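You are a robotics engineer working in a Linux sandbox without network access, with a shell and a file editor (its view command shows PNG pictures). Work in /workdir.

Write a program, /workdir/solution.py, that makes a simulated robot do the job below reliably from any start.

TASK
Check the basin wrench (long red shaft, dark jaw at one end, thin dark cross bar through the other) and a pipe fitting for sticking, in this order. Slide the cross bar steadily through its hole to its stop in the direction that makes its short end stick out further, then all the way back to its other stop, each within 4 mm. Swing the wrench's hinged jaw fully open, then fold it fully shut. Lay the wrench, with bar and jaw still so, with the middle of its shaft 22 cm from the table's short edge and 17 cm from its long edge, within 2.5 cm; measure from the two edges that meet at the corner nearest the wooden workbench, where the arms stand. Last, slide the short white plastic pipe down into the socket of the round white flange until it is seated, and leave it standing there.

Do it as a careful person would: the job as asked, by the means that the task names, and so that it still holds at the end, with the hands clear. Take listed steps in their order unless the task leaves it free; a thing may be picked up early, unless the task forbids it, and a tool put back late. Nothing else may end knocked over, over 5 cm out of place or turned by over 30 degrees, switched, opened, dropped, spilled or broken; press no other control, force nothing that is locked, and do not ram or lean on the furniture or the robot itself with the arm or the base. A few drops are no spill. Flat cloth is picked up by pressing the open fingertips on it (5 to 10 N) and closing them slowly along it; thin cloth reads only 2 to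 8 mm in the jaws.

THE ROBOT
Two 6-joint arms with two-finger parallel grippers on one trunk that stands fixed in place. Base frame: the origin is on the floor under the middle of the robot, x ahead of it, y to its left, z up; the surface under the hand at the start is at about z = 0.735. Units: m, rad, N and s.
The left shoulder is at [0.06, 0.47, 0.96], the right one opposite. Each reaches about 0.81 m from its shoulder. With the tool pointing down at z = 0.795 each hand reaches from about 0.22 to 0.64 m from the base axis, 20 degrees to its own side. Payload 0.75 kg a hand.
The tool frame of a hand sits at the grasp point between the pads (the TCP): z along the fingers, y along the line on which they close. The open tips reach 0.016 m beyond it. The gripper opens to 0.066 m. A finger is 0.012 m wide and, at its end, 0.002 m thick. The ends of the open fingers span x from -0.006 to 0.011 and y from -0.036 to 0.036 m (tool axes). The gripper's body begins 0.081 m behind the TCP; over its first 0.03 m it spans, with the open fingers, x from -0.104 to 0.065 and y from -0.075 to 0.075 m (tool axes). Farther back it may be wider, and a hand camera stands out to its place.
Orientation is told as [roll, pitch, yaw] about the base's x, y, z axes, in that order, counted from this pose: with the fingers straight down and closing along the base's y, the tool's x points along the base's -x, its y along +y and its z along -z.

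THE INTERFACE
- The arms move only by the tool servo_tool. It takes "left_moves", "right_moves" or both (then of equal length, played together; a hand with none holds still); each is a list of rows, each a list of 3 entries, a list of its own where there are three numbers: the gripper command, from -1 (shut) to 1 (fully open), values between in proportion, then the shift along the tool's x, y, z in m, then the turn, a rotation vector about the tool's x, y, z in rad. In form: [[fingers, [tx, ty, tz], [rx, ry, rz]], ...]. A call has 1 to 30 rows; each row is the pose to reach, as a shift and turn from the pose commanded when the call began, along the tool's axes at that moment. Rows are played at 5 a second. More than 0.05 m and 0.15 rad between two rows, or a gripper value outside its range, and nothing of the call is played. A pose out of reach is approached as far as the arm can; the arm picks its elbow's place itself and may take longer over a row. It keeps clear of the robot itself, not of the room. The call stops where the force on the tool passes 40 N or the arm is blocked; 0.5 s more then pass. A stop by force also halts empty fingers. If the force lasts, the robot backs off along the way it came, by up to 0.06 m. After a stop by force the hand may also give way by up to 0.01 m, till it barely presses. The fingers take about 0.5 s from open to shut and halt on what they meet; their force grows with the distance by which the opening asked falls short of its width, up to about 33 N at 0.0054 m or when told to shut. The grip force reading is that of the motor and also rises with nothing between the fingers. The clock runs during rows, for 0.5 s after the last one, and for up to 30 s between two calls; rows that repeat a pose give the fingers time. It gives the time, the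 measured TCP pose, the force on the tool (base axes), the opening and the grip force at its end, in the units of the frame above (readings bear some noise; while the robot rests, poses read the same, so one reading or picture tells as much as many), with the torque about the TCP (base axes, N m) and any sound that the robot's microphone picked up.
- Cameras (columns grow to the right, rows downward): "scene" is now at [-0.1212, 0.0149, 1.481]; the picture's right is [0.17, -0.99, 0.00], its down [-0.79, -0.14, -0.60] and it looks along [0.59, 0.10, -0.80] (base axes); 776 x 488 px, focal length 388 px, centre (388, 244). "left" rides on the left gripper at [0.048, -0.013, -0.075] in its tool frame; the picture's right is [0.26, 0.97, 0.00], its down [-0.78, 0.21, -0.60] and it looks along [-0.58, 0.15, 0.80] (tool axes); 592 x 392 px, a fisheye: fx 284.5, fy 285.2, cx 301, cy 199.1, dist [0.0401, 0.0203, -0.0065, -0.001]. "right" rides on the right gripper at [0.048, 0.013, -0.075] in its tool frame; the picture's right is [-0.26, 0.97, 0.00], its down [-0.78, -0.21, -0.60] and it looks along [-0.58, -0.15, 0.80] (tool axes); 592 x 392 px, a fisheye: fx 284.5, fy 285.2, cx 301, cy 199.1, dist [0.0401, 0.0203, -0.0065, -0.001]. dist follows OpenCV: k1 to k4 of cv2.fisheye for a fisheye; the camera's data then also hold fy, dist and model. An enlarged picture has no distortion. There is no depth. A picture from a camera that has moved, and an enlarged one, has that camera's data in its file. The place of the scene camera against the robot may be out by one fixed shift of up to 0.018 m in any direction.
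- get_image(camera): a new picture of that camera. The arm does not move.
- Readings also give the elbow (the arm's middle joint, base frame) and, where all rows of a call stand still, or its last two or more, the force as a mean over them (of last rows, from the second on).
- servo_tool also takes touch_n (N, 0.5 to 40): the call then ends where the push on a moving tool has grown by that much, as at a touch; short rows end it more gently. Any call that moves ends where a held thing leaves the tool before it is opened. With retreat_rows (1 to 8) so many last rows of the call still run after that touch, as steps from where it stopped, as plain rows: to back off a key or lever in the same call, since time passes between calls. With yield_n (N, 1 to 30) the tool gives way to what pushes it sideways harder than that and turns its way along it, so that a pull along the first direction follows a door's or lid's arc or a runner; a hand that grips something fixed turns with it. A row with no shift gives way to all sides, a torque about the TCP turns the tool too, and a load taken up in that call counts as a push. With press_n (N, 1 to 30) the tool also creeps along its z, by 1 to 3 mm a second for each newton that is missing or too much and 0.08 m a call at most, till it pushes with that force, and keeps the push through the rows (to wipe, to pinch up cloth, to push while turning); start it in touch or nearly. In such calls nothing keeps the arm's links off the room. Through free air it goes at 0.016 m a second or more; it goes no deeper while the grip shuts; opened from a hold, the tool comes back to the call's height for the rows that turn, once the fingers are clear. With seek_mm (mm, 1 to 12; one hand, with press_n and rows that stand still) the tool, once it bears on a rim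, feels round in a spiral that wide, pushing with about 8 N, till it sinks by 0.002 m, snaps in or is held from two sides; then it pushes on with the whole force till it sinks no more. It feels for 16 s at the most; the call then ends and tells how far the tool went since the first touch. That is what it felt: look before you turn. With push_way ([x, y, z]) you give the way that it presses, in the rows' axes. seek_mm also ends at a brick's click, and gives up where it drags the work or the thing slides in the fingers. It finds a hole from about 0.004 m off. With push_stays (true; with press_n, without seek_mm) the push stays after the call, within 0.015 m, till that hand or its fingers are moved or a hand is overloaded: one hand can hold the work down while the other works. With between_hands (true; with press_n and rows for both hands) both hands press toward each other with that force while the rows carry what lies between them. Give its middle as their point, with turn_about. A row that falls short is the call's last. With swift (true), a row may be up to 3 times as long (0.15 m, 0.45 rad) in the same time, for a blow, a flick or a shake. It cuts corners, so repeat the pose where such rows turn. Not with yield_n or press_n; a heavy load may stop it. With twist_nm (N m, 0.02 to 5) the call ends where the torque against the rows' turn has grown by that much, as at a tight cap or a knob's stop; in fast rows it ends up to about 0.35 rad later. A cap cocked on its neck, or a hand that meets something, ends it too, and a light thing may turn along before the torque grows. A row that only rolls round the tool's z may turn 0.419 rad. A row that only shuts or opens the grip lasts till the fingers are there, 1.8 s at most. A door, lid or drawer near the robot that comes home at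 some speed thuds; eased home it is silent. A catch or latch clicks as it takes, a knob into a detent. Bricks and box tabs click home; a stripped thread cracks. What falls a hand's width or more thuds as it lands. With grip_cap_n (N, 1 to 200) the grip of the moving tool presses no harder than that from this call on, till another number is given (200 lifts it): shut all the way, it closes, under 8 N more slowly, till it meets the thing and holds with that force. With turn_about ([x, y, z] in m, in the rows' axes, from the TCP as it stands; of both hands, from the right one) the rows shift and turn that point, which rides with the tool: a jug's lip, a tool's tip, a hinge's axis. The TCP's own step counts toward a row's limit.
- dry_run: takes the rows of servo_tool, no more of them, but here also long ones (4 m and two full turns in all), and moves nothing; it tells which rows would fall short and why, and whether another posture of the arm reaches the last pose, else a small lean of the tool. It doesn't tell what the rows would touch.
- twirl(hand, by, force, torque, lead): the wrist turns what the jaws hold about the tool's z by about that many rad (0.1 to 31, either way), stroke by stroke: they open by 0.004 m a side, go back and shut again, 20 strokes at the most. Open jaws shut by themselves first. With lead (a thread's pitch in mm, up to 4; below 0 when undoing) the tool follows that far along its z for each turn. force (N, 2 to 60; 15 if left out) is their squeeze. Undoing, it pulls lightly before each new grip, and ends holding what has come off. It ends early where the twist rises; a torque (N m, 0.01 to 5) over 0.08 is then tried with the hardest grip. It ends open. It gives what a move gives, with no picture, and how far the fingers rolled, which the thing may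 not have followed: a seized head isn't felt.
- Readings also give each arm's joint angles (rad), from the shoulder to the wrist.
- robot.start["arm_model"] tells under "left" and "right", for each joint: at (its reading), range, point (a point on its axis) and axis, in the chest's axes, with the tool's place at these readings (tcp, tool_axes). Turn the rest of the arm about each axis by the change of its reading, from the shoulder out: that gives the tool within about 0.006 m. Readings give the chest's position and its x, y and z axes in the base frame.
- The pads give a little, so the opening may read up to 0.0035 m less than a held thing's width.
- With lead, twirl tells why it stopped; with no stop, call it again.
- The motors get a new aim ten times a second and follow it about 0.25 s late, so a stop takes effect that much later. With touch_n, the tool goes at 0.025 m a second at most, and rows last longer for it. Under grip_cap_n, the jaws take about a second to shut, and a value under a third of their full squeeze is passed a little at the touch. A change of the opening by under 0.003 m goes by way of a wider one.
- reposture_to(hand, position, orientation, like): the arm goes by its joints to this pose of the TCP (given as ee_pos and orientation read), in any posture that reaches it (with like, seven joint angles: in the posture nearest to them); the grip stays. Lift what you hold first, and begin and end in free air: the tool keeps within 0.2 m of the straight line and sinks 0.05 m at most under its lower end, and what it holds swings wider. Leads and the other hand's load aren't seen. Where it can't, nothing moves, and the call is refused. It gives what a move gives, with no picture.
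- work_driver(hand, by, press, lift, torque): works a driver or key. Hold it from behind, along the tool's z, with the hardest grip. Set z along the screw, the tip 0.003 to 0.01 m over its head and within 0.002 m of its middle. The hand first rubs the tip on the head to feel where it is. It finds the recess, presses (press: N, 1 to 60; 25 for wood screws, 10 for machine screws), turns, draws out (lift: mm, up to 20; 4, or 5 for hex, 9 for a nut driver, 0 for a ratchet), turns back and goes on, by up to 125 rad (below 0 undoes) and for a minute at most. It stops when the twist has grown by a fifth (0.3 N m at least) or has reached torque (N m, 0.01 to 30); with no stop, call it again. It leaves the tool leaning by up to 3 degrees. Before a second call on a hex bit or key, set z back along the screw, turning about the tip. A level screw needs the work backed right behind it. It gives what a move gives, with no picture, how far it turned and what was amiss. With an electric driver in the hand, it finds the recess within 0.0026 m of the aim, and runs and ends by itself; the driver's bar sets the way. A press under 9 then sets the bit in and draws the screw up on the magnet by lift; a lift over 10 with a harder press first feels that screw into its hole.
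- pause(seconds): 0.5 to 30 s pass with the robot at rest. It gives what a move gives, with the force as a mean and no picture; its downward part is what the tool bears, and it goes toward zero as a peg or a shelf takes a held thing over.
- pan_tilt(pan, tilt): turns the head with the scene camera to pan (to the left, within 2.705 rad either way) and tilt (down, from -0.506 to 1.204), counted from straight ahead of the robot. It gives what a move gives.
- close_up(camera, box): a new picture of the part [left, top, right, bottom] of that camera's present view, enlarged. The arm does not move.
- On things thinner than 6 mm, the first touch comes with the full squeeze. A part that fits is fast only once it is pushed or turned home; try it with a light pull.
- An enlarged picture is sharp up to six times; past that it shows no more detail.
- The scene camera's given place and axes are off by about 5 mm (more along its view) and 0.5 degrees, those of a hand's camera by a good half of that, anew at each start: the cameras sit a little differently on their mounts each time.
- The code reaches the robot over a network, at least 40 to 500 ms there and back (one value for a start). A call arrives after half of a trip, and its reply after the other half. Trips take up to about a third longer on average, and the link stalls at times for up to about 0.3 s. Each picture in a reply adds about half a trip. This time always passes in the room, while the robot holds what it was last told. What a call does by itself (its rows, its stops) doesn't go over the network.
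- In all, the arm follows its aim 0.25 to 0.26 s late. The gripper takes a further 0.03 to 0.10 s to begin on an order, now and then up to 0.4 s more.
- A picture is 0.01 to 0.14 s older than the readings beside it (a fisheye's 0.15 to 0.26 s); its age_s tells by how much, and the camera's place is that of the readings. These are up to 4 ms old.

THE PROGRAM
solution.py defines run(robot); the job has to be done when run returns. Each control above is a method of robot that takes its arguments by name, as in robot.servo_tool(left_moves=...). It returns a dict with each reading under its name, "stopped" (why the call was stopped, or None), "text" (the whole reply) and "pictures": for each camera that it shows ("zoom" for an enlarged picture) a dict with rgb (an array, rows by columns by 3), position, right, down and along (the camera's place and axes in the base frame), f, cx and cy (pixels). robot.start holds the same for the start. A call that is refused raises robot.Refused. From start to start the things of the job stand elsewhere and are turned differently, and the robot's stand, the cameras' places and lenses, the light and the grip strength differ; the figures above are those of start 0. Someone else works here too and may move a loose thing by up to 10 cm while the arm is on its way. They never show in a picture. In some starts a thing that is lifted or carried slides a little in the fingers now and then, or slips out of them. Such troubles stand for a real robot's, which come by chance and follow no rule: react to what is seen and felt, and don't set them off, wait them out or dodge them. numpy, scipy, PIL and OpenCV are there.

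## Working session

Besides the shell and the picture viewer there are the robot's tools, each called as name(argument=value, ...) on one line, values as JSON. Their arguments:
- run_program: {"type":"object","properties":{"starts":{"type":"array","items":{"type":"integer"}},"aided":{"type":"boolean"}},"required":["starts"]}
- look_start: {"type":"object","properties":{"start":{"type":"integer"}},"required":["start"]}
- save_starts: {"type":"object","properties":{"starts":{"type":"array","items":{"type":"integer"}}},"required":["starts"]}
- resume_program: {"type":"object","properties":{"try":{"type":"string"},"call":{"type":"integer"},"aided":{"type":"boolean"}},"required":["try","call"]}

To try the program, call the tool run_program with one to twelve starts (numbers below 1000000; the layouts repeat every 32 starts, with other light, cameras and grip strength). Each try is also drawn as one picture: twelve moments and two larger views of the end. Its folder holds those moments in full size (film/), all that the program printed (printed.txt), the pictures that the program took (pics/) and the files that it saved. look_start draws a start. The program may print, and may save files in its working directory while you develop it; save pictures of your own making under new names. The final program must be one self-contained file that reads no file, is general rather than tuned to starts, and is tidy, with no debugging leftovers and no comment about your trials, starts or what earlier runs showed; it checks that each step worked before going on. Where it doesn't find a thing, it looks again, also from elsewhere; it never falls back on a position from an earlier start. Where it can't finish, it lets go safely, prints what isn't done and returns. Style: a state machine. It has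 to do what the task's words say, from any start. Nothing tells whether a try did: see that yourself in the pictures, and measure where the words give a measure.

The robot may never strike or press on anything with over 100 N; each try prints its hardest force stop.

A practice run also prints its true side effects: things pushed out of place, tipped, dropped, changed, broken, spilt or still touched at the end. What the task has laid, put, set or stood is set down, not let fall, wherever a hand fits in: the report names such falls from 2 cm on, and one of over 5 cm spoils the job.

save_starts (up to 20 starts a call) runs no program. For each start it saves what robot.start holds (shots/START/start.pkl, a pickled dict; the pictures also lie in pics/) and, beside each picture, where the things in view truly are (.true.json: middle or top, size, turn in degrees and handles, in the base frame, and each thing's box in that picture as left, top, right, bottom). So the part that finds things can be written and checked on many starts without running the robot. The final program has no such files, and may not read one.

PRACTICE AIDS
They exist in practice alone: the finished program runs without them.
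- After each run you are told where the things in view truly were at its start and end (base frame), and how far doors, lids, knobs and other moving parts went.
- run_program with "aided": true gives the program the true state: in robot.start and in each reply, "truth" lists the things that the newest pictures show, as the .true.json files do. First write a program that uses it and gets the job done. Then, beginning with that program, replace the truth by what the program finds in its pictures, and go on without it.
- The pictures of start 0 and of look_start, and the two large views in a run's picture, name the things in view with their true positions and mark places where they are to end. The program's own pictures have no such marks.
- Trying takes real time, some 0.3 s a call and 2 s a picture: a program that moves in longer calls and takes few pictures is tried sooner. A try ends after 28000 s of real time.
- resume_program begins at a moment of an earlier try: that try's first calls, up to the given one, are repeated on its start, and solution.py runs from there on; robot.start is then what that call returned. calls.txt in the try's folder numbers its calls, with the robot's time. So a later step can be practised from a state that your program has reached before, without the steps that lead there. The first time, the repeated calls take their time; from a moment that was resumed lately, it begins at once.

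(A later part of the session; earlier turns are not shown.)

```bash
cd /workdir; cat src/a_geo.py src/b_fit.py src/c_arm.py
```

```text
import collections
import copy
import itertools
import time  # dev

import cv2
import numpy as np
from scipy.optimize import least_squares
from scipy.spatial.transform import Rotation

X, Y, Z = np.eye(3)
DOWN = np.diag([-1.0, 1.0, -1.0])
TABLE = 0.735


class Trouble(Exception):
    """A step did not go as it should."""


# ---------------------------------------------------------------- geometry

def first_of(row):
    return row[0]


def norm(v):
    return np.linalg.norm(v, axis=-1)


def unit(v):
    v = np.asarray(v, float)
    return v / (norm(v)[..., None] + 1e-12)


def turn(rotvec):
    return cv2.Rodrigues(np.array(rotvec, float))[0]


def rotvec(R):
    return Rotation.from_matrix(R).as_rotvec()


def nearest_rotation(M):
    u, _, vt = np.linalg.svd(M)
    return u @ vt


def frame(R=np.eye(3), p=(0, 0, 0)):
    T = np.eye(4)
    T[:3, :3], T[:3, 3] = R, p
    return T


def flat_frame(x, y, z, yaw):
    return frame(turn(Z * yaw), (x, y, z))


def yaw_of(T):
    return np.arctan2(T[1, 0], T[0, 0])


def wrap(angle):
    return (angle + np.pi) % (2 * np.pi) - np.pi


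def apply(T, points):
    return np.asarray(points, float) @ T[:3, :3].T + T[:3, 3]


def inv(T):
    return frame(T[:3, :3].T, -T[:3, :3].T @ T[:3, 3])


def shifted(T, d):
    return frame(T[:3, :3], T[:3, 3] + d)


def nudged(T, x):
    """T shifted by x[:3] and turned about its own origin by x[3:], both in the outer axes."""
    return frame(turn(x[3:6]) @ T[:3, :3], T[:3, 3] + x[:3])


def swung(T, point, rotation):
    """T turned about a point."""
    R = turn(rotation)
    return frame(R, point - R @ point) @ T


def gap(A, B):
    """The shift and turn that nudge A to B."""
    return np.r_[B[:3, 3] - A[:3, 3], rotvec(B[:3, :3] @ A[:3, :3].T)]


def between(A, B, step=0.01, angle=0.05):
    """Poses on the straight way from A to B, without A."""
    g = gap(A, B)
    n = int(max(1, np.ceil(norm(g[:3]) / step), np.ceil(norm(g[3:]) / angle)))
    return [nudged(A, g * i / n) for i in range(1, n + 1)]


def ring(centre, axis, radius, n=32):
    a = unit(axis)
    u = unit(np.cross(a, Z if abs(a[2]) < 0.9 else X))
    t = np.linspace(0, 2 * np.pi, n, endpoint=False)[:, None]
    return np.asarray(centre, float) + radius * (np.cos(t) * u + np.sin(t) * np.cross(a, u))


def rod(a, b, radius, n=32):
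    d = np.subtract(b, a)
    return np.vstack([ring(a, d, radius, n), ring(b, d, radius, n)])


def prism(outline, z0, z1):
    return np.array([(x, y, z) for x, y in outline for z in (z0, z1)], float)


def whiteness(rgb):
    """The colour of the lit table: that of a picture's bright parts."""
    colours = rgb[::4, ::4].reshape(-1, 3)
    return np.median(colours[colours.min(1) >= np.percentile(colours.min(1), 92)], 0)


class View:
    """An enlarged (undistorted) picture with its camera."""

    def __init__(self, data):
        self.rgb = data['rgb']
        self.white = whiteness(self.rgb)
        self.f = float(data['f'])
        self.centre = np.array([data['cx'], data['cy']], float)
        axes = np.array([data['right'], data['down'], data['along']], float).T
        self.told = frame(nearest_rotation(axes), data['position'])
        self.pose = self.told
        self.joints = None
        self.blind = None
        self.features = None

    @property
    def eye(self):
        return self.pose[:3, 3]

    def local(self, points):
        return (np.asarray(points, float) - self.eye) @ self.pose[:3, :3]

    def project(self, points):
        q = self.local(points)
        return q[..., :2] / np.maximum(q[..., 2:], 0.01) * self.f + self.centre

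    def local_ray(self, uv):
        m = (np.asarray(uv, float) - self.centre) / self.f
        return unit(np.concatenate([m, np.ones(m.shape[:-1] + (1,))], -1))

    def hit(self, uv, z):
        d = self.local_ray(uv) @ self.pose[:3, :3].T
        return self.eye + d * ((z - self.eye[2]) / d[..., 2])[..., None]

    def shows(self, points):
        uv, size = self.project(points), np.array(self.rgb.shape[1::-1])
        ok = (self.local(points)[..., 2] > 0.03) & ((uv > 3) & (uv < size - 4)).all(-1)
        if self.blind is not None:
            i = np.clip(np.round(uv), 0, size - 1).astype(int)
            ok &= ~self.blind[i[..., 1], i[..., 0]]
        return ok

    def pixels(self):
        return np.dstack(np.meshgrid(*map(np.arange, self.rgb.shape[1::-1])))

    def from_above(self, middle, n, cell, z):
        """The picture laid on the plane z, n cells each way from the middle (rows run along y), and which cells it shows."""
        s = np.arange(-n, n + 1) * cell
        x, y = np.meshgrid(middle[0] + s, middle[1] + s)
        points = np.dstack([x, y, np.full(x.shape, z)])
        uv = np.clip(self.project(points), -9999, 9999).astype(np.float32)
        smooth = cv2.GaussianBlur(self.rgb, (0, 0), max(0.3, 0.3 * cell * self.f / norm(points[n, n] - self.eye)))
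        return cv2.remap(smooth, uv[..., 0], uv[..., 1], cv2.INTER_LINEAR, borderMode=cv2.BORDER_REPLICATE), self.shows(points)


# ---------------------------------------------------------------- fitting models to pictures

RED, DARK, PALE, BRIGHT = range(4)


def edge_features(rgb):
    """Redness, darkness, faint and plain brightness, each in units of a clear edge's slope."""
    L = np.log(cv2.GaussianBlur(rgb.astype(np.float32), (0, 0), 1.0) + 6)
    light = L.mean(2)
    return np.dstack([(L[..., 0] - L[..., 1]) / 0.06, -light / 0.025, light / 0.006, light / 0.05])


def depth_in(hull, points):
    """How far 2D points lie inside a convex polygon (negative outside)."""
    e = unit(np.roll(hull, -1, 0) - hull)
    d = points[:, None] - hull
    return (e[:, 0] * d[..., 1] - e[:, 1] * d[..., 0]).min(1)


def along_polygon(corners, step):
    sides = np.roll(corners, -1, 0) - corners
    ends = np.r_[0, np.cumsum(norm(sides))]
    s = np.arange(step / 2, ends[-1], step)
    i = np.searchsorted(ends, s, 'right') - 1
    tangents = unit(sides[i])
    return corners[i] + tangents * (s - ends[i])[:, None], tangents


def outline(view, bodies, poses):
    """Edge points as rows of body, point, tangent (in the body's frame) and kind.

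    A body is a list of convex parts: corners, kind, spacing of edge points and, for a mere rim, the way it faces.
    Solid parts hide each other; a rim is hidden by later bodies alone."""
    hulls = []
    for b, (parts, T) in enumerate(zip(bodies, poses)):
        for corners, kind, step, *facing in parts:
            world = apply(T, corners)
            if facing and unit(view.eye - world[0]) @ T[:3, :3] @ facing[0] < 0.15:
                continue
            uv = view.project(world)
            i = cv2.convexHull(uv.astype(np.float32), returnPoints=False).ravel()
            if len(i) > 2:
                hulls.append((b, corners[i], uv[i], kind, step, not facing))
    rows = [np.zeros((0, 8))]
    for n, (b, corners, _, kind, step, solid) in enumerate(hulls):
        points, tangents = along_polygon(corners, step)
        uv = view.project(apply(poses[b], points))
        ok = np.ones(len(uv), bool)
        for m, other in enumerate(hulls):
            if m != n and other[5] and (solid or other[0] > b):
                ok &= depth_in(other[2], uv) < -0.05
        rows.append(np.c_[np.full(len(uv), b), points, tangents, np.full(len(uv), kind)][ok])
    return np.vstack(rows)


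def placed(samples, poses, ahead=0.0):
    world = np.empty((len(samples), 3))
    for b, T in enumerate(poses):
        mine = samples[:, 0] == b
        world[mine] = apply(T, samples[mine, 1:4] + ahead * samples[mine, 4:7])
    return world


def find_edges(view, samples, poses, reach):
    """For each edge point: pixel, normal, pixels per metre, and the offsets and strengths of nearby edges."""
    world = placed(samples, poses)
    uv = view.project(world)
    tangent = view.project(placed(samples, poses, 0.001)) - uv
    normal = unit(np.c_[tangent[:, 1], -tangent[:, 0]])
    scale = view.f / view.local(world)[:, 2]
    span = int(np.clip(reach * np.median(scale), 4, 90))
    steps = np.arange(-span - 5, span + 6)
    kind = samples[:, 7].astype(int)
    if view.features is None:
        view.features = edge_features(view.rgb)
    profile = 0
    for k in np.linspace(-1, 1, 7):
        mid = uv + tangent * k * np.where(kind == RED, 4.0, 0.8)[:, None]
        q = (mid[:, None] + steps[:, None] * normal[:, None]).astype(np.float32)
        strip = cv2.remap(view.features, q[..., 0], q[..., 1], cv2.INTER_LINEAR, borderMode=cv2.BORDER_REPLICATE)
        profile = profile + strip[np.arange(len(uv)), :, kind] / 7
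    slope = (profile[:, :-2] - profile[:, 2:]) / 2
    sharp = slope - cv2.filter2D(slope, -1, np.array([[0.5, 0, 0, 0, 0, 0, 0, 0, 0.5]]), borderType=cv2.BORDER_REPLICATE)
    slope = np.where((kind == PALE)[:, None], np.clip(sharp * np.sign(slope), 0, 2 * np.abs(slope)), slope)[:, 3:-3]
    a, b, c = slope[:, :-2], slope[:, 1:-1], slope[:, 2:]
    peak = (b > a) & (b >= c) & (b > 0.3)
    strength = np.where(peak, b * b / (1 + b * b), 0)
    offset = steps[5:-5] + np.where(peak, 0.5 * (a - c) / np.minimum(a - 2 * b + c, -1e-6), 0)
    best = np.argsort(-strength, 1)[:, :6]
    return uv, normal, scale, np.take_along_axis(offset, best, 1), np.take_along_axis(strength, best, 1)


class Fit:
    """Moves a model till its outline lies on the pictures' edges.

    poses_of(x) gives the bodies' poses; spread tells how far each part of x may be from the guess."""

    def __init__(self, views, bodies, poses_of, guess, spread, reaches=(0.008, 0.004, 0.002)):
        guess, spread = np.array(guess, float), np.array(spread, float)
        free = np.flatnonzero(spread > 0)
        prior = np.diag(spread[free] ** -2.0)
        self.x, self.doubt = guess.copy(), spread.copy()
        self.samples, self.hit = np.zeros((0, 8)), np.zeros(0)
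        for reach in reaches:
            poses = poses_of(self.x)
            moved = [poses_of(self.x + 1e-5 * (np.arange(len(guess)) == j)) for j in free]
            rows = []
            for v, view in enumerate(views):
                samples = outline(view, bodies, poses)
                samples = samples[view.shows(placed(samples, poses))]
                if len(samples):
                    uv, normal, scale, offset, strength = find_edges(view, samples, poses, reach)
                    J = np.stack([((view.project(placed(samples, m)) - uv) * normal).sum(1) / 1e-5 for m in moved], 1)
                    rows.append((J, offset, strength, scale, samples, np.c_[np.full(len(uv), v), uv, normal]))
            if not rows:
                return
            J, offset, strength, scale, self.samples, self.marks = (np.concatenate(c) for c in zip(*rows))
            dx = np.zeros(len(free))
            for s in np.geomspace(reach / 2, max(reach / 10, 0.0002), 14):
                sigma = np.maximum(s * scale, 0.8)
                w = strength * np.exp(-0.5 * ((offset - (J @ dx)[:, None]) / sigma[:, None]) ** 2)
                w *= (0.3 / sigma ** 2 / (w.sum(1) + 0.15))[:, None]
                A = prior + J.T @ (J * w.sum(1)[:, None])
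                dx = np.linalg.solve(A, J.T @ (w * offset).sum(1) + prior @ (guess - self.x)[free])
            self.x[free] += dx
            self.doubt[free] = np.sqrt(np.diag(np.linalg.inv(A)))
            near = np.abs(offset - (J @ dx)[:, None]) < np.maximum(0.0007 * scale, 1.5)[:, None]
            self.hit = (strength * near).max(1)

    def support(self, body=None, least=12):
        """The share of a body's outline that lies on edges; 0 if too little of it is in view."""
        hit = self.hit if body is None else self.hit[self.samples[:, 0] == body]
        return hit.sum() / max(len(hit), least) if len(hit) >= least / 2 else 0.0


# ---------------------------------------------------------------- the arms

JOINTS = [0, 1, 3, 4, 5, 6]
OPEN = 0.066
TIP = 0.016
FINGERTIPS = np.array([[0.004, -OPEN / 2, TIP], [0.004, OPEN / 2, TIP]])
WEDGE = np.array([(0.0086, 0, TIP), (-0.0012, 0, TIP), (0.0086, 0.0014, TIP), (0.0133, 0.002, -0.008),
                  (0.0133, 0.0124, -0.008), (-0.0093, 0.002, -0.008), (-0.0093, 0.0124, -0.008)])
FINGERS = [[((WEDGE + Y * OPEN / 2) * [1, side, 1], DARK, 0.0005) for side in (-1, 1)]]
HAND_BODY = np.array([(x, y, z) for x in (-0.104, -0.02, 0.065) for y in (-0.075, 0, 0.075) for z in (-0.081, -0.125)]
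                     + [(x, y, -0.23) for x in (-0.05, 0.05) for y in (-0.05, 0.05)])
STAND_FRONT, STAND_TOP = 0.15, 0.835


class Chain:
    """The kinematics of one arm."""

    def __init__(self, model, chest):
        self.at = np.array(model['at'])[JOINTS]
        self.range = np.array(model['range'])[JOINTS]
        self.points = apply(chest, np.array(model['point'])[JOINTS])
        self.axes = unit(np.array(model['axis'])[JOINTS]) @ chest[:3, :3].T
        self.tool = chest @ frame(nearest_rotation(np.array(model['tool_axes']).T), model['tcp'])
        T, J, points = self.forward(np.zeros(6))
        self.home = T, points, J[3:].T

    def forward(self, q):
        """The tool's pose, the Jacobian and the joints' places."""
        T = np.eye(4)
        points, axes = np.empty((2, 6, 3))
        for j, (a, p, d) in enumerate(zip(self.axes, self.points, q - self.at)):
            points[j], axes[j] = T[:3, :3] @ p + T[:3, 3], T[:3, :3] @ a
            R = turn(a * d)
            T = T @ frame(R, p - R @ p)
        T = T @ self.tool
        return T, np.vstack([np.cross(axes, T[:3, 3] - points).T, axes.T]), points

    def pose(self, q):
        return self.forward(q)[0]

    def posture(self, T):
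        """The joint angles that reach T with the elbow up and the wrist bent forward, or None."""
        home, points, axes = self.home
        shoulder, out = points[1], np.cross(axes[1], Z)
        upper, fore = points[2] - shoulder, points[4] - points[2]
        wrist = apply(T @ inv(home), points[4]) - shoulder
        a, b, c = norm(upper), norm(fore), norm(wrist)
        if not abs(a - b) < c < a + b:
            return None
        lean = np.arctan2(norm(wrist[:2]), wrist[2])
        q1 = np.arctan2(np.cross(out, wrist) @ axes[0], out @ wrist)
        q2 = lean - np.arccos((a * a + c * c - b * b) / (2 * a * c)) - np.arctan2(upper @ out, upper[2])
        q3 = lean + np.arccos((b * b + c * c - a * a) / (2 * b * c)) - np.arctan2(fore @ out, fore[2]) - q2
        basis = np.array([axes[3], axes[4], np.cross(axes[3], axes[4])])
        M = basis @ (turn(axes[0] * q1) @ turn(axes[1] * (q2 + q3))).T @ T[:3, :3] @ home[:3, :3].T @ basis.T
        q4, q5 = np.arctan2(M[1, 0], -M[2, 0]), np.arctan2(np.hypot(M[1, 0], M[2, 0]), M[0, 0])
        q6 = np.arctan2(M[0, 1], M[0, 2]) * np.sign(axes[3] @ axes[5])
        return np.array([q1, q2, q3, q4, q5, q6])

    def margin(self, q):
        return np.minimum(q - self.range[:, 0], self.range[:, 1] - q).min()


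class Arm:
    """One arm. Poses are true ones: the joints' zero errors are taken out, and their friction is aimed past."""

    def __init__(self, robot, side):
        self.robot, self.side = robot, side
        start = robot.start
        chest = frame(nearest_rotation(np.array(start['chest axes']).T), start['chest position'])
        self.chain = Chain(start['arm_model'][side], chest)
        self.shoulder = self.chain.points[1]
        self.base, self.zero = np.eye(4), np.zeros(6)
        self.fingers = 1.0
        self.read(start)
        self.mount = self.told_mount = inv(self.chain.pose(self.q)) @ View(start['pictures'][side]).told
        self.blind = None
        self.aim = self.q + self.lags(self.q).mean(0)

    def read(self, reply):
        side = self.side
        R = Rotation.from_euler('xyz', reply[side + '_orientation']).as_matrix() @ DOWN
        self.q = self.joints_at(frame(R, reply[side + '_ee_pos']), np.array(reply[side + '_joint angles'])[JOINTS])
        self.width = reply[side + '_grip_width']
        self.stopped = reply.get('stopped')

    def joints_at(self, T, near):
        A, J, _ = self.chain.forward(near)
        weight = np.array([5.0, 5, 5, 1, 1, 1])
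        J = J * weight[:, None]
        return near + np.linalg.solve(J.T @ J + 0.003 * np.eye(6), J.T @ (gap(A, T) * weight))

    @property
    def pose(self):
        return self.base @ self.chain.pose(self.q + self.zero)

    def azimuth(self, point):
        return np.arctan2(point[1] - self.shoulder[1], point[0] - self.shoulder[0])

    def lags(self, q):
        """How far the aim must lie from each joint to move it down, and to move it up its range."""
        T, _, points = self.chain.forward(q)
        reach = 0.5 * (norm((points[4] - points[1])[:2]) + norm((T[:3, 3] - points[1])[:2]))
        return np.array([[-0.0025, -0.011 - 0.06 * reach, -0.0135, -0.0035, -0.0045, -0.0025],
                         [0.0025, 0.0, 0.003, 0.0035, 0.0045, 0.0025]])

    def play(self, aims, fingers=None):
        """Sends joint aims as rows."""
        fingers = self.fingers if fingers is None else float(fingers)
        for k in range(0, len(aims), 30):
            back = inv(self.chain.pose(self.aim))
            steps = [back @ self.chain.pose(a) for a in aims[k:k + 30]]
            rows = [[fingers, D[:3, 3].tolist(), rotvec(D[:3, :3]).tolist()] for D in steps]
            self.read(self.robot.servo_tool(**{self.side + '_moves': rows}))
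            self.fingers, self.aim = fingers, aims[k + len(rows) - 1]
            if self.stopped:
                self.aim = self.q.copy()
                raise Trouble('the %s arm was stopped: %s' % (self.side, self.stopped))

    def run_joints(self, path, free=True):
        """Runs through true joint angles. In free air, where the arm ends tells where its aim lies."""
        aim, aims = self.aim, []
        held, way = self.q.copy(), np.zeros(6)
        for q in np.array(path) - self.zero:
            low, high = self.lags(q)
            moves = np.abs(q - held) > 0.001
            way = np.where(moves, np.sign(q - held), way)
            held = np.where(moves, q, held)
            target = np.where(moves, q + np.where(way > 0, high, low), aim)
            g = gap(self.chain.pose(aim), self.chain.pose(target))
            n = int(max(1, np.ceil(norm(g[:3]) / 0.045), np.ceil(norm(g[3:]) / 0.135)))
            aims += list(np.linspace(aim, target, n + 1)[1:])
            aim = target
        self.play(aims + [aim])
        if free:
            low, high = self.lags(self.q)
            self.aim = np.where(way != 0, self.q + np.where(way > 0, high, low), self.aim)

    def room(self, T):
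        """How far the hand's body keeps from the robot's stand and the arm's own foot."""
        points = apply(T, HAND_BODY)
        stand = np.maximum(points[:, 0] - STAND_FRONT, points[:, 2] - STAND_TOP)
        return min(stand.min(), norm((points - self.shoulder)[:, :2]).min() - 0.13)

    def strain(self, q):
        """Grows as a posture nears a joint's end, a straight elbow or wrist, or the stand; infinite where it is no good."""
        slack = np.array([(self.chain.margin(q - self.zero) - 0.03) / 0.25, (q[2] - 0.8) / 0.55,
                          (q[4] - 0.2) / 0.35, (self.room(self.chain.pose(q)) - 0.012) / 0.03])
        return np.inf if slack.min() < 0 else (np.maximum(0, 1 - slack) ** 2).sum()

    def joint_path(self, poses):
        """True joint angles for poses in a row, or None if the arm cannot run through them."""
        path, back = [], inv(self.base)
        for T in poses:
            q = self.chain.posture(back @ T)
            if q is None or self.chain.margin(q - self.zero) < 0.005 or (path and np.abs(q - path[-1]).max() > 2.0):
                return None
            path.append(q)
        return path

    def cost(self, poses):
        """How awkward it is to run through these poses; infinite if it cannot be done."""
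        path = self.joint_path(poses)
        return np.inf if path is None else max(map(self.strain, path))

    def travel(self, T, height=0.06, load=np.zeros((0, 3))):
        """Goes to T by turning the joints evenly. On the way the shoulder lifts the hand and its load
        (points in the tool's frame) to a height above the table."""
        def clearance(q):
            pose = self.chain.pose(q)
            return np.array([apply(pose, np.vstack([FINGERTIPS, HAND_BODY, load]))[:, 2].min() - TABLE, self.room(pose)])

        goal = self.joint_path([T])
        if goal is None:
            raise Trouble('a pose is out of the %s arm\'s reach' % self.side)
        start, end = self.q + self.zero, goal[0]
        distance = max(norm(gap(self.pose, T)[:3]) / 0.033, norm(end - start) / 0.13)
        n = int(distance * (1.5 if len(load) else 1)) + 3
        ease = (1 - np.cos(np.linspace(0, np.pi, n + 1)[1:])) / 4 + np.linspace(0, 0.5, n + 1)[1:]
        path = start + np.outer(ease, end - start)
        first, last = clearance(start), clearance(end)
        for i, q in enumerate(path[:-1], 1):
            least = np.min([[height, 0.05], first + 0.025 * i, last + 0.025 * (n - i)], 0)
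            while (clearance(q) < least).any() and q[1] > -0.8:
                q[1] -= 0.005
        self.run_joints(path)

    def follow(self, poses, free=True):
        path = self.joint_path([self.pose] + poses)
        if path is None:
            raise Trouble('a pose is out of the %s arm\'s reach' % self.side)
        self.run_joints(path[1:], free)

    def go(self, T, step=0.015, within=None, free=True):
        """Goes straight to T; with a tolerance, corrects till it is there."""
        self.follow(between(self.pose, T, step, step * 4 + 0.02), free)
        for _ in range(4):
            g = gap(self.pose, T)
            if within is None or max(norm(g[:3]), 0.08 * norm(g[3:])) < within:
                break
            self.follow([T])

    def grip(self, opening):
        """Sets the fingers; 0 shuts them hard."""
        self.play([self.aim] * 4, np.clip(2 * opening / OPEN - 1, -1, 1))

    def look(self, box=(60, 0, 540, 330)):
        view = View(self.robot.close_up(camera=self.side, box=list(box))['pictures']['zoom'])
        view.joints = self.joints_at(view.told @ inv(self.told_mount), self.q)
        self.place(view)
        view.blind = self.blind if self.fingers > 0.9 else self.finger_mask(view)
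        return view

    def place(self, view):
        view.pose = self.base @ self.chain.pose(view.joints + self.zero) @ self.mount

    def finger_mask(self, view):
        mask = np.zeros(view.rgb.shape[:2], np.uint8)
        for side in (-1, 1):
            corners = apply(view.pose @ inv(self.mount), (WEDGE + Y * self.width / 2) * [1, side, 1])
            cv2.fillConvexPoly(mask, cv2.convexHull(view.project(corners).astype(np.int32)), 1)
        return cv2.dilate(mask, np.ones((25, 25))) > 0

    def viewpoint(self, target, distance, yaw=0.0, pitch=0.0, roll=0.0):
        """A good pose to look at a target from, near the one asked for, or None. The yaw counts from straight out."""
        options = []
        for lean, short in itertools.product((0, -0.15, 0.15, -0.3, -0.45), (0, 0.05, 0.1)):
            out = turn(Z * self.azimuth(target))
            R = out @ turn(Y * lean) @ turn(Z * yaw) @ turn(Y * pitch) @ turn(X * roll) @ DOWN
            sight = self.mount[:3, 3] + self.mount[:3, :3] @ unit([0, -0.35, 1]) * distance
            T = frame(R, target - out @ X * short - R @ sight)
            if apply(T, np.vstack([FINGERTIPS, HAND_BODY]))[:, 2].min() > TABLE + 0.085:
                options.append((self.cost([T]) + 0.5 * abs(lean) + 3 * short, T))
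        cost, T = min(options, key=first_of, default=(np.inf, None))
        return T if np.isfinite(cost) else None

    def calibrate(self, views):
        """Finds the joints' zero errors and the camera's seat from points that the views share. Tells whether it could."""
        grey = np.array([cv2.cvtColor(v.rgb, cv2.COLOR_RGB2GRAY) for v in views])
        dark = cv2.morphologyEx((grey.max(0) < 75).astype(np.uint8), cv2.MORPH_OPEN, np.ones((3, 3)))
        patches = cv2.connectedComponents(cv2.dilate(dark, np.ones((13, 13))))[1]
        self.blind = np.isin(patches, patches[-1]) & (patches > 0)
        sift, equalise = cv2.SIFT_create(1500, contrastThreshold=0.008), cv2.createCLAHE(3, (6, 6))
        found = [sift.detectAndCompute(equalise.apply(g), (~self.blind).astype(np.uint8)) for g in grey]
        pairs = []
        for i, j in itertools.combinations(range(len(views)), 2):
            a, b = shared_points(found[i], found[j], views[i])
            pairs += [(i, j, *u, *v) for u, v in zip(views[i].local_ray(a), views[j].local_ray(b))]
        if len(pairs) < 200:
            return False
        pairs = np.array(pairs)
        first, second = pairs[:, :2].T.astype(int)
        tips = self.seen_fingertips(views)
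        spread = np.array([0.001, 0.003, 0.01, 0.1, 0.1, 0.2, 0.004, 0.004, 0.004, 0.005, 0.005, 0.005])

        def misses(x):
            mount = nudged(self.told_mount, x[6:])
            T = np.array([self.chain.pose(v.joints + x[:6]) @ mount for v in views])
            a = np.einsum('nij,nj->ni', T[first, :3, :3], pairs[:, 2:5])
            b = np.einsum('nij,nj->ni', T[second, :3, :3], pairs[:, 5:8])
            stride = T[second, :3, 3] - T[first, :3, 3]
            na, nb = np.cross(stride, a), np.cross(stride, b)
            pixels = (na * b).sum(1) / np.hypot(norm(na), norm(nb)) * views[0].f
            pixels = np.sign(pixels) * softness * np.sqrt(np.log1p((pixels / softness) ** 2))
            seat = [] if tips is None else (apply(mount, tips) - FINGERTIPS).ravel() / 0.0003
            return np.r_[pixels, seat, 2 * x / spread]

        x = np.zeros(12)
        for softness in (20, 4, 1):
            fit = least_squares(misses, x, x_scale=spread)
            x = fit.x
        log('calibrated', self.side, len(views), len(pairs), tips is not None, np.degrees(x[:6]).round(2), (x[6:9] * 1000).round(1), np.degrees(x[9:]).round(2), np.median(np.abs(fit.fun)).round(2))  # dev
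        if tips is None or np.median(np.abs(fit.fun)) > 0.5:
            return False
        self.base, self.zero, self.mount = np.eye(4), x[:6], nudged(self.told_mount, x[6:])
        for view in views:
            view.blind = self.blind
            self.place(view)
        return True

    def seen_fingertips(self, views):
        """The open fingertips in the camera's frame, from each pixel's brightest moment; None if they are unclear."""
        view = copy.copy(views[0])
        view.rgb = np.max([v.rgb for v in views], 0)
        view.pose, view.features = self.told_mount, None
        view.blind = np.min([norm(view.pixels() - uv) for uv in view.project(FINGERTIPS)], 0) > view.f / 6

        def poses(x):
            return [frame(turn(Z * x[3]), x[:3])]

        fit = Fit([view], FINGERS, poses, np.zeros(4), [0.005, 0.005, 0.005, 0.007], (0.012, 0.006, 0.003, 0.001))
        return view.local(apply(poses(fit.x)[0], FINGERTIPS)) if fit.support() > 0.7 else None


def shared_points(first, second, view):
    """The pixels of two pictures that show the same points."""
    none = np.zeros((2, 0, 2))
    if min(len(first[0]), len(second[0])) < 15:
        return none
    good = [a for a, b in cv2.BFMatcher().knnMatch(first[1], second[1], k=2) if a.distance < 0.75 * b.distance]
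    if len(good) < 15:
        return none
    a = np.array([first[0][m.queryIdx].pt for m in good])
    b = np.array([second[0][m.trainIdx].pt for m in good])
    K = np.array([[view.f, 0, view.centre[0]], [0, view.f, view.centre[1]], [0, 0, 1]])
    ok = cv2.findEssentialMat(a, b, K, cv2.RANSAC, 0.999, 0.8)[1]
    if ok is None or ok.sum() < 12:
        return none
    keep = np.flatnonzero(ok)[::max(1, int(ok.sum()) // 80)]
    return a[keep], b[keep]
```

```bash
cd /workdir; cat src/d_things.py src/e_bench.py
```

```text
# ---------------------------------------------------------------- the things

class Chart:
    """A view as seen from above, to try a thing at all places of a square at once."""

    def __init__(self, view, thing, middle, radius):
        self.view, self.thing, self.middle = view, thing, np.array(middle[:2])
        self.n, self.pad = int(radius / thing.cell), int(thing.size / thing.cell) + 4
        self.layers, self.answers = {}, {}

    def layer(self, level):
        if level not in self.layers:
            rgb, shown = self.view.from_above(self.middle, self.n + self.pad, self.thing.cell, TABLE + 0.008 * level + 0.001)
            features = edge_features(rgb)
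            slopes = [cv2.Sobel(features, cv2.CV_32F, dx, 1 - dx) / 8 for dx in (1, 0)]
            self.layers[level] = shown, *slopes, self.thing.paint(cv2.blur(rgb, (3, 3)), self.view.white)
        return self.layers[level]

    def answer(self, level, kind, way):
        """Where there is an edge of this kind that faces this way; with no kind, where the colour suits."""
        if (level, kind, way) not in self.answers:
            shown, gx, gy, value = self.layer(level)
            if kind is not None:
                gx, gy = gx[..., kind], gy[..., kind]
                slope = gx ** 2 + gy ** 2 + 1e-6
                facing = -(gx * np.cos(way * np.pi / 12) + gy * np.sin(way * np.pi / 12)) / np.sqrt(slope)
                value = (facing if kind == PALE else np.maximum(facing, 0)) ** 10 * slope / (1 + slope)
            self.answers[level, kind, way] = np.dstack([value * shown, shown]).astype(np.float32)
        return self.answers[level, kind, way]

    def tally(self, points, kinds=None, angles=0.0):
        """The mean answer at these points, for each shift of them; it fades where too few of them are in view."""
        size = 2 * self.n + 1
        cells = np.clip(np.round((points[:, :2] - self.middle) / self.thing.cell).astype(int) + self.pad, 0, 2 * self.pad)
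        levels = np.round((points[:, 2] - TABLE) / 0.008).astype(int)
        ways = np.round(angles * 12 / np.pi).astype(int) % 24
        total = np.zeros((size, size, 2), np.float32)
        for r, c, *key in np.broadcast(cells[:, 1], cells[:, 0], levels, kinds, ways):
            total += self.answer(*key)[r:r + size, c:c + size]
        return total[..., 0] / np.maximum(total[..., 1], max(0.55 * total[self.n, self.n, 1], 0.2 * len(points)))


class Thing:
    """A thing that lies flat; x holds its x, y, z and yaw, and whatever else of it can move."""

    cell = 0.002
    reaches = (0.006, 0.003, 0.002, 0.001)
    period = 2 * np.pi

    def __init__(self):
        self.x = np.array(self.rest, float)
        self.placed = False
        self.misses = []

    def poses(self, x):
        return [flat_frame(*x[:4])] * len(self.bodies)

    @property
    def pose(self):
        return flat_frame(*self.x[:4])

    def paint(self, rgb, white):
        """How well colours suit the thing, from 0 to 1."""
        L = np.log(rgb + 6.0) - np.log(white + 6.0)
        return np.clip((L.mean(-1) + 1.5) / 0.5, 0, 1) * np.clip((0.55 - np.ptp(L, axis=-1)) / 0.2, 0, 1)

    def likeness(self, chart, poses):
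        """How much each place of a chart looks like the thing, from 0 to 1."""
        view = chart.view
        samples = outline(view, self.bodies, poses)
        samples = samples[::1 + len(samples) // 130]
        points = placed(samples, poses)
        along = view.hit(view.project(placed(samples, poses, 0.001)), points[:, 2]) - points
        edges = chart.tally(points, samples[:, 7].astype(int), np.arctan2(along[:, 0], -along[:, 1]))
        return edges * chart.tally(apply(poses[0], self.core)) ** 2

    def search(self, view, middle, radius, swing=np.pi, count=4, allowed=None):
        """Rough places within a square where a picture looks like the thing, the best first, each with its likeness."""
        chart = Chart(view, self, middle, radius)
        step = 1.6 * self.cell / self.size
        n = int(min(swing, self.period / 2) / step + 0.5)
        yaws = self.x[3] + np.arange(-n, n + 1) * step
        s = np.arange(-chart.n, chart.n + 1) * self.cell
        places = np.dstack(np.meshgrid(middle[0] + s, middle[1] + s))
        best, turns = np.zeros((2, len(s), len(s)))
        for yaw in yaws:
            score = self.likeness(chart, self.poses(np.r_[middle[:2], self.x[2], yaw, self.x[4:]]))
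            turns[score > best] = yaw
            best = np.maximum(best, score)
        if allowed is not None:
            best *= allowed(places, turns)
        found = []
        for _ in range(count):
            r, c = np.unravel_index(best.argmax(), best.shape)
            found.append((best[r, c], np.r_[places[r, c], self.x[2], turns[r, c], self.x[4:]]))
            cv2.circle(best, (int(c), int(r)), 2 if radius < 0.05 else 6, 0, -1)
        return found

    def fit(self, views, guess):
        return Fit(views, self.bodies, self.poses, guess, self.spread, self.reaches)

    def sightings(self, views, *square, **options):
        """Fits to the views from the places that a search of the first one gives, the best first, each with its score."""
        found = [(likeness, self.fit(views, x)) for likeness, x in self.search(views[0], *square, **options) if likeness > 0.02]
        return sorted(((likeness * fit.support(), fit) for likeness, fit in found), key=first_of, reverse=True)

    def adopt(self, views, fit):
        self.x = fit.x

    def track(self, views, radius=0.025, swing=0.25):
        """Looks for the thing near its last place. Tells whether it is there."""
        for score, fit in self.sightings(views, self.x, radius, swing)[:1]:
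            log('   track', self.name, round(float(score), 2), [round(float(fit.support(b)), 2) for b in range(len(self.bodies))], ((fit.x - self.x) * 1000).round(1))  # dev
            if score > self.least_score and fit.support() > self.least_support:
                self.adopt(views, fit)
                return True
        return False

    def refuted(self, x):
        """Whether a hand's camera has twice failed to see it there."""
        return sum(norm(x[:2] - miss[:2]) < 0.02 for miss in self.misses) > 1

    def discs(self, x=None, top=True):
        """The room that it takes, as rows of x, y, the height of its top or bottom, and a radius."""
        poses = self.poses(self.x if x is None else x)
        return np.vstack([np.c_[apply(T, d[:, :3])[:, :2], TABLE + d[:, 2] * top, d[:, 3]] for T, d in zip(poses, self.room)])


def spots(a, b, height, radius, n=1):
    return np.c_[np.linspace(a, b, n), np.full(n, height), np.full(n, radius)]


SLIDE, ANGLE = 4, 5
SHAFT_RADIUS = 0.0088
BAR_TRAVEL = 0.030
BAR_LINE = np.array([[-0.1210, -0.0224], [-0.1231, -0.007], [-0.1238, 0.016], [-0.1248, 0.034],
                     [-0.1277, 0.054], [-0.1341, 0.076], [-0.1432, 0.0996]])
JAW_TRAVEL = np.radians(60)
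JAW_PIVOT = np.array([0.1408, 0.0039, 0.001])


def wrench_bodies():
    line = np.c_[BAR_LINE, np.full(len(BAR_LINE), -0.001)]
    shaft = [(rod([-0.14, 0, -0.001], [0.126, 0, 0.001], SHAFT_RADIUS), RED, 0.003),
             (prism([(0.125, -0.0082), (0.1396, -0.0082), (0.1396, 0.0082), (0.125, 0.0082)], -0.01, 0.012), DARK, 0.0015)]
    bar = [(rod(a, b, 0.0043, 16), DARK, 0.002) for a, b in zip(line, line[1:])]
    bar.append((rod(line[0], line[0] + 0.0047 * unit(line[0] - line[1]), 0.0063, 24), DARK, 0.001))
    back = [(0.0008, 0.0122), (0.0109, 0.0082), (0.0121, -0.0307), (0.0026, -0.0399), (0.0002, -0.029)]
    hook = [(0.0026, -0.0399), (-0.0131, -0.0352), (-0.0142, -0.0196), (0.0002, -0.018)]
    jaw = [(prism(part, -0.0087, 0.0087), DARK, 0.0015) for part in (back, hook)]
    return [shaft, bar, jaw]


class Wrench(Thing):
    """Origin in the shaft's middle, x toward the jaw, y toward the bar's long end; the bar slides and the jaw turns."""

    name = 'basin wrench'
    size = 0.19
    cell = 0.003
    rest = (0, 0, TABLE + 0.009, 0, 0.01, 0)
    spread = (0.01, 0.01, 0, 0.04, 0.01, 0.1)
    bodies = wrench_bodies()
    core = np.linspace([-0.13, 0, 0], [0.12, 0, 0], 26)
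    room = [spots((-0.133, 0), (0.135, 0), 0.02, 0.01, 24),
            np.vstack([spots(a, b, 0.014, 0.006, 3)[:2] for a, b in zip(BAR_LINE, BAR_LINE[1:])] + [spots(BAR_LINE[-1], 0, 0.014, 0.006)]),
            spots((0.002, 0.002), (-0.001, -0.026), 0.02, 0.014, 3)]
    least_score, least_support = 0.1, 0.4
    seen = None

    def refined(self, views, fit):
        """The best fit with the bar and the jaw tried all along their ways."""
        for body, j, travel in ((1, SLIDE, BAR_TRAVEL), (2, ANGLE, JAW_TRAVEL)):
            if fit.support(body) > 0:
                starts = [np.where(np.arange(6) == j, value, fit.x) for value in np.linspace(0, travel, 5)]
                fit = max([fit] + [self.fit(views, x) for x in starts], key=lambda f: f.support() * (-0.12 < f.x[j] / travel < 1.12))
        return fit

    def adopt(self, views, fit):
        """A part that is not seen well stays as it was."""
        fit = self.refined(views, fit)
        self.seen = {SLIDE: fit.support(1) > 0.5 and fit.doubt[SLIDE] < 0.001, ANGLE: fit.support(2) > 0.5 and fit.doubt[ANGLE] < 0.02}
        log('   parts', [round(float(fit.support(b)), 2) for b in range(3)], (fit.doubt * 1000).round(1), 'slide', round(fit.x[4] * 1000, 1), 'jaw', round(np.degrees(fit.x[5]), 1))  # dev
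        self.x = np.where([self.seen.get(j, True) for j in range(6)], fit.x, self.x)

    def poses(self, x):
        T = flat_frame(*x[:4])
        return [T, T @ frame(p=-Y * x[4]), T @ frame(turn(Z * x[5]), JAW_PIVOT)]

    def paint(self, rgb, white):
        L = np.log(rgb + 6.0) - np.log(white + 6.0)
        return np.clip((L[..., 0] - L[..., 1] - 0.15) / 0.25, 0, 1)


PIPE_LENGTH, PIPE_RADIUS, PIPE_BORE = 0.110, 0.01065, 0.0079


class Pipe(Thing):
    """Origin in its middle, x along it."""

    name = 'white pipe'
    size = 0.09
    period = np.pi
    rest = (0, 0, TABLE + PIPE_RADIUS, 0)
    spread = (0.01, 0.01, 0, 0.08)
    bodies = [[(rod(-X * PIPE_LENGTH / 2, X * PIPE_LENGTH / 2, PIPE_RADIUS), PALE, 0.002)]
              + [(ring(way * PIPE_LENGTH / 2, X, radius), PALE, 0.0015, way) for way in (X, -X) for radius in (PIPE_RADIUS, PIPE_BORE)]]
    core = np.array([(x, y, 0) for x in np.linspace(-0.04, 0.04, 7) for y in (-0.007, 0, 0.007)])
    room = [spots((-0.046, 0), (0.046, 0), 2 * PIPE_RADIUS, 0.012, 9)]
    least_score, least_support = 0.1, 0.55
    halo = np.array([(x, y, 0) for x in np.linspace(-0.05, 0.05, 6) for y in (-0.03, -0.02, 0.02, 0.03)])
    beyond = np.array([(x, y, 0) for x in (0.068, 0.075, 0.082) for y in (-0.012, -0.006, 0, 0.006, 0.012)])

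    def likeness(self, chart, poses):
        """Its shading runs along it, and stops at its ends."""
        grain, *ends = (chart.tally(apply(poses[0], points), PALE, yaw_of(poses[0]) + np.pi / 2)
                        for points in (self.core, self.beyond, -self.beyond))
        return super().likeness(chart, poses) * chart.tally(apply(poses[0], self.halo)) * grain * (1 - 0.8 * ends[0]) * (1 - 0.8 * ends[1])


PLATE_RADIUS, PLATE_TOP = 0.045, 0.006
BOSS_RADIUS, BOSS_TOP, BORE_RADIUS = 0.0164, 0.032, 0.0116


class Flange(Thing):
    """Origin under its middle."""

    name = 'flange'
    size = 0.05
    period = 0.0
    rest = (0, 0, TABLE, 0)
    spread = (0.01, 0.01, 0, 0)
    bodies = [[(ring(Z * PLATE_TOP, Z, PLATE_RADIUS, 48), PALE, 0.003, Z)],
              [(rod(Z * PLATE_TOP, Z * BOSS_TOP, BOSS_RADIUS), PALE, 0.002),
               (ring(Z * BOSS_TOP, Z, BOSS_RADIUS), PALE, 0.002, Z),
               (ring(Z * BOSS_TOP, Z, BORE_RADIUS), PALE, 0.001, Z)]]
    core = ring(Z * PLATE_TOP, Z, 0.036, 16)
    room = [spots((0, 0), 0, PLATE_TOP, PLATE_RADIUS), spots((0, 0), 0, BOSS_TOP, BOSS_RADIUS)]
    least_score, least_support = 0.2, 0.55


STANDING = Flange.bodies + [[(rod(Z * BOSS_TOP, Z * (PLATE_TOP + PIPE_LENGTH), PIPE_RADIUS), PALE, 0.004)]
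                            + [(ring(Z * (PLATE_TOP + PIPE_LENGTH), Z, radius), PALE, 0.001, Z) for radius in (PIPE_RADIUS, PIPE_BORE)]]
STANDING_SPREAD = (0.01, 0.01, 0.005, 0.015, 0.015)


def standing_poses(x):
    """The flange at x[:2], and the pipe in it, x[2] above its seat and leaning by x[3:]."""
    T = flat_frame(x[0], x[1], TABLE, 0)
    return [T, T, T @ frame(turn([x[3], x[4], 0]), Z * x[2])]


TABLE_HALF = np.array([0.61, 0.30])
TABLE_CORNERS = np.array([[1, 1], [-1, 1], [-1, -1], [1, -1]])


class Table(Thing):
    """Origin in the middle of its top, x along its long edges."""

    name = 'table'
    size = 0.7
    cell = 0.014
    period = np.pi
    reaches = (0.04, 0.02, 0.01, 0.005)
    rest = (0, 0, TABLE, 0)
    spread = (0.03, 0.03, 0, 0.05)
    bodies = [[(np.vstack([ring([*(c * (TABLE_HALF - 0.055)), z], Z, r) for c in TABLE_CORNERS
                           for z, r in ((0, 0.045), (-0.003, 0.052), (-0.01, 0.055))]), BRIGHT, 0.008)]]
    core = np.array([(x, y, 0) for x in np.linspace(-0.56, 0.56, 9) for y in np.linspace(-0.26, 0.26, 5)])

    def paint(self, rgb, white):
        """Anything but the brownish floor may be the table or lie on it."""
        L = np.log(rgb + 6.0) - np.log(white + 6.0)
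        return 1 - np.clip((L[..., 0] - L[..., 2] - 0.15) / 0.1, 0, 1) * (L.mean(-1) > -1.2)

    def inside(self, points):
        """How far points lie within its edges."""
        local = (np.asarray(points)[..., :2] - self.x[:2]) @ self.pose[:2, :2]
        return (TABLE_HALF - np.abs(local)).min(-1)


# ---------------------------------------------------------------- the table as the scene camera sees it

GOAL_FROM_EDGES = np.array([0.22, 0.17])
MAP_MIDDLE, MAP_CELLS, MAP_CELL = np.array([0.45, 0.0]), 330, 0.002
LOW_CLUTTER, TALL_CLUTTER = 0.025, 0.06


def signed_distance(mask):
    mask = mask.astype(np.uint8)
    return (cv2.distanceTransform(1 - mask, cv2.DIST_L2, 5) - cv2.distanceTransform(mask, cv2.DIST_L2, 5)) * MAP_CELL


class Bench:
    """The table, the job's things on it, and a map of all else that lies there."""

    def __init__(self, robot):
        self.robot = robot
        self.table, self.wrench, self.pipe, self.flange = Table(), Wrench(), Pipe(), Flange()
        self.things = [self.wrench, self.flange, self.pipe]
        self.whole = self.middles = self.goal = self.clutter = None
        self.lift = 0.0

    def look(self, middle=None, half=0.0):
        size = self.robot.start['pictures']['scene']['rgb'].shape[1::-1]
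        box = [0, 0, *size]
        if middle is not None:
            uv = self.whole.project(np.c_[middle[:2] + TABLE_CORNERS * half, np.full(4, TABLE)])
            box = np.r_[np.clip(uv.min(0), 0, np.subtract(size, 60)), np.clip(uv.max(0), 60, size)].round().astype(int).tolist()
        view = View(self.robot.close_up(camera='scene', box=box)['pictures']['zoom'])
        view.pose = shifted(view.told, Z * self.lift)
        view.blind = view.hit(view.pixels(), STAND_TOP)[..., 0] < STAND_FRONT + 0.02
        return view

    def tiles(self):
        return [self.look(middle, (0.25, 0.3)) for middle in self.middles]

    def find_table(self, pan):
        def before_robot(places, yaws):
            return places[..., 0] - TABLE_HALF[0] * abs(np.cos(yaws)) - TABLE_HALF[1] * abs(np.sin(yaws)) > -0.1

        self.robot.pan_tilt(pan=pan, tilt=0.85)
        self.middles = [turn(Z * pan) @ [0.43, y, 0] for y in (0, -0.3, 0.3)]
        self.whole = self.look()
        found = self.table.sightings([self.whole], np.array([0.6, 0]), 0.8, allowed=before_robot)
        if not found or found[0][1].support() < 0.4:
            raise Trouble('the table is not found')
        self.table.x = found[0][1].x

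    def find_goal(self, tiles):
        """Corrects the camera's height by the wrench's length, then measures off the goal from the corner nearest the robot."""
        wrench, table = self.wrench, self.table
        view = self.look(wrench.x, wrench.size + 0.01)
        pixel, trials = view.project(wrench.x[:3]), []
        for lift in np.arange(-0.03, 0.031, 0.004):
            view.pose = shifted(view.told, Z * lift)
            for _, fit in wrench.sightings([view], view.hit(pixel, wrench.x[2]), 0.015, 0.03, count=2)[:1]:
                fit = wrench.refined([view], fit)
                trials.append((fit.support(), lift, fit.x))
        support, lift, x = max(trials, key=first_of, default=(0, None, None))
        if support < wrench.least_support:
            raise Trouble('the wrench is unclear')
        view.pose = shifted(view.told, Z * lift)
        fit = Fit([view], wrench.bodies, wrench.poses, x, np.r_[0.01, 0.01, 0.005, wrench.spread[3:]], (0.002, 0.001))
        self.lift, wrench.x = lift + x[2] - fit.x[2], np.r_[fit.x[:2], x[2], fit.x[3:]]
        for view in [self.whole] + tiles:
            view.pose = shifted(view.told, Z * self.lift)
        table.x = table.fit([self.whole] + tiles, table.x).x
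        corner = min(TABLE_CORNERS, key=lambda c: norm(apply(table.pose, [*c * TABLE_HALF, 0])[:2]))
        self.goal = apply(table.pose, [*corner * (TABLE_HALF - GOAL_FROM_EDGES), 0])
        log('table', table.x.round(4), round(float(fit.support()), 2), 'lift', round(self.lift, 4), 'goal', self.goal.round(4))  # dev

    def on_table(self, places, yaws):
        return self.table.inside(places) > 0

    def confirm(self, thing):
        """Tells whether a close picture shows the thing at its last known place."""
        return thing.placed and thing.track([self.look(thing.x, thing.size + 0.01)])

    def find(self, thing, views, middles, radius):
        """Searches pictures for a thing, and takes the best place that it was not shown to be away from."""
        found = [(score, fit, view) for view, middle in zip(views, middles)
                 for score, fit in thing.sightings([view], middle, radius, allowed=self.on_table)]
        log('   find', thing.name, [(round(float(s), 2), round(float(f.support()), 2), f.x[:2].round(3).tolist()) for s, f, _ in sorted(found, key=first_of, reverse=True)[:5]])  # dev
        for score, fit, view in sorted(found, key=first_of, reverse=True):
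            if score > 1.5 * thing.least_score and fit.support() > thing.least_support and not thing.refuted(fit.x):
                thing.adopt([view], fit)
                thing.placed = True
                return True
        return False

    def map_clutter(self, views):
        """Maps the distance to whatever else lies on the table, and to the big dark things, which are tall."""
        size = 2 * MAP_CELLS + 1
        busy, dark, own, shade = np.zeros((4, size, size), np.uint8)
        for view in views:
            rgb, shown = view.from_above(MAP_MIDDLE, MAP_CELLS, MAP_CELL, TABLE)
            L = (np.log(rgb + 6.0) - np.log(view.white + 6.0)).astype(np.float32)
            light = L.mean(2)
            sharp = np.abs(light - cv2.GaussianBlur(light, (0, 0), 1.5)) > 0.09
            busy |= shown & (sharp | (np.ptp(L, axis=2) > 0.6) | (light < -1.7))
            dark |= shown & (light < -1.0)
        for x, y, top, radius in np.vstack([thing.discs() for thing in self.things]):
            for point in views[0].hit(views[0].project([[x, y, TABLE], [x, y, top]]), TABLE):
                cv2.circle(own, self.cells(point).tolist(), int((radius + 0.009) / MAP_CELL), 1, -1)
                cv2.circle(shade, self.cells(point).tolist(), int((radius + 0.008 + 0.7 * (top - TABLE)) / MAP_CELL), 1, -1)
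        s = np.arange(-MAP_CELLS, MAP_CELLS + 1) * MAP_CELL
        busy &= self.table.inside(np.dstack(np.meshgrid(s, s)) + MAP_MIDDLE) > 0.022
        _, patches, stats, _ = cv2.connectedComponentsWithStats(cv2.morphologyEx(busy * (1 - shade), cv2.MORPH_CLOSE, np.ones((5, 5))))
        low = (stats[:, cv2.CC_STAT_AREA] > 25)[patches] & (patches > 0)
        low |= (signed_distance(low) < 0.014) & (busy > own)
        tall = cv2.blur((dark * low).astype(np.float32), (31, 31)) > 0.5
        self.clutter = [(signed_distance(low) + 0.003, LOW_CLUTTER), (signed_distance(tall), TALL_CLUTTER)]

    def cells(self, points):
        return np.clip(np.round((points[..., :2] - MAP_MIDDLE) / MAP_CELL).astype(int) + MAP_CELLS, 0, 2 * MAP_CELLS)

    def clutter_gap(self, discs):
        """How far discs (x, y, the height of their bottom, radius) keep from the clutter."""
        c, r = self.cells(discs).T
        return min(np.maximum(distance[r, c] - discs[:, 3], discs[:, 2] - TABLE - top).min() for distance, top in self.clutter)

    def crowding(self, discs, *but):
        """Grows as discs near the clutter or the job's things."""
        others = np.vstack([np.zeros((0, 4))] + [thing.discs() for thing in self.things if thing not in but])
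        return 0.5 * nearness(self.clutter_gap(discs)) + nearness(disc_gap(discs, others))

    def exposure(self, discs):
        """Grows as a thing nears the table's rim or goes out of sight behind the robot's stand."""
        rim = (self.table.inside(discs) - discs[:, 3]).min()
        return nearness((rim - 0.01) / 4) + 0.3 * nearness((discs[:, 0].min() - STAND_FRONT - 0.04) / 4)


def disc_gap(discs, others):
    apart = norm(discs[:, None, :2] - others[:, :2]) - discs[:, None, 3] - others[:, 3]
    return np.maximum(apart, discs[:, None, 2] - others[:, 2]).min(initial=1.0)


def nearness(distance):
    return max(0.0, 1 - distance / 0.006) ** 2
```

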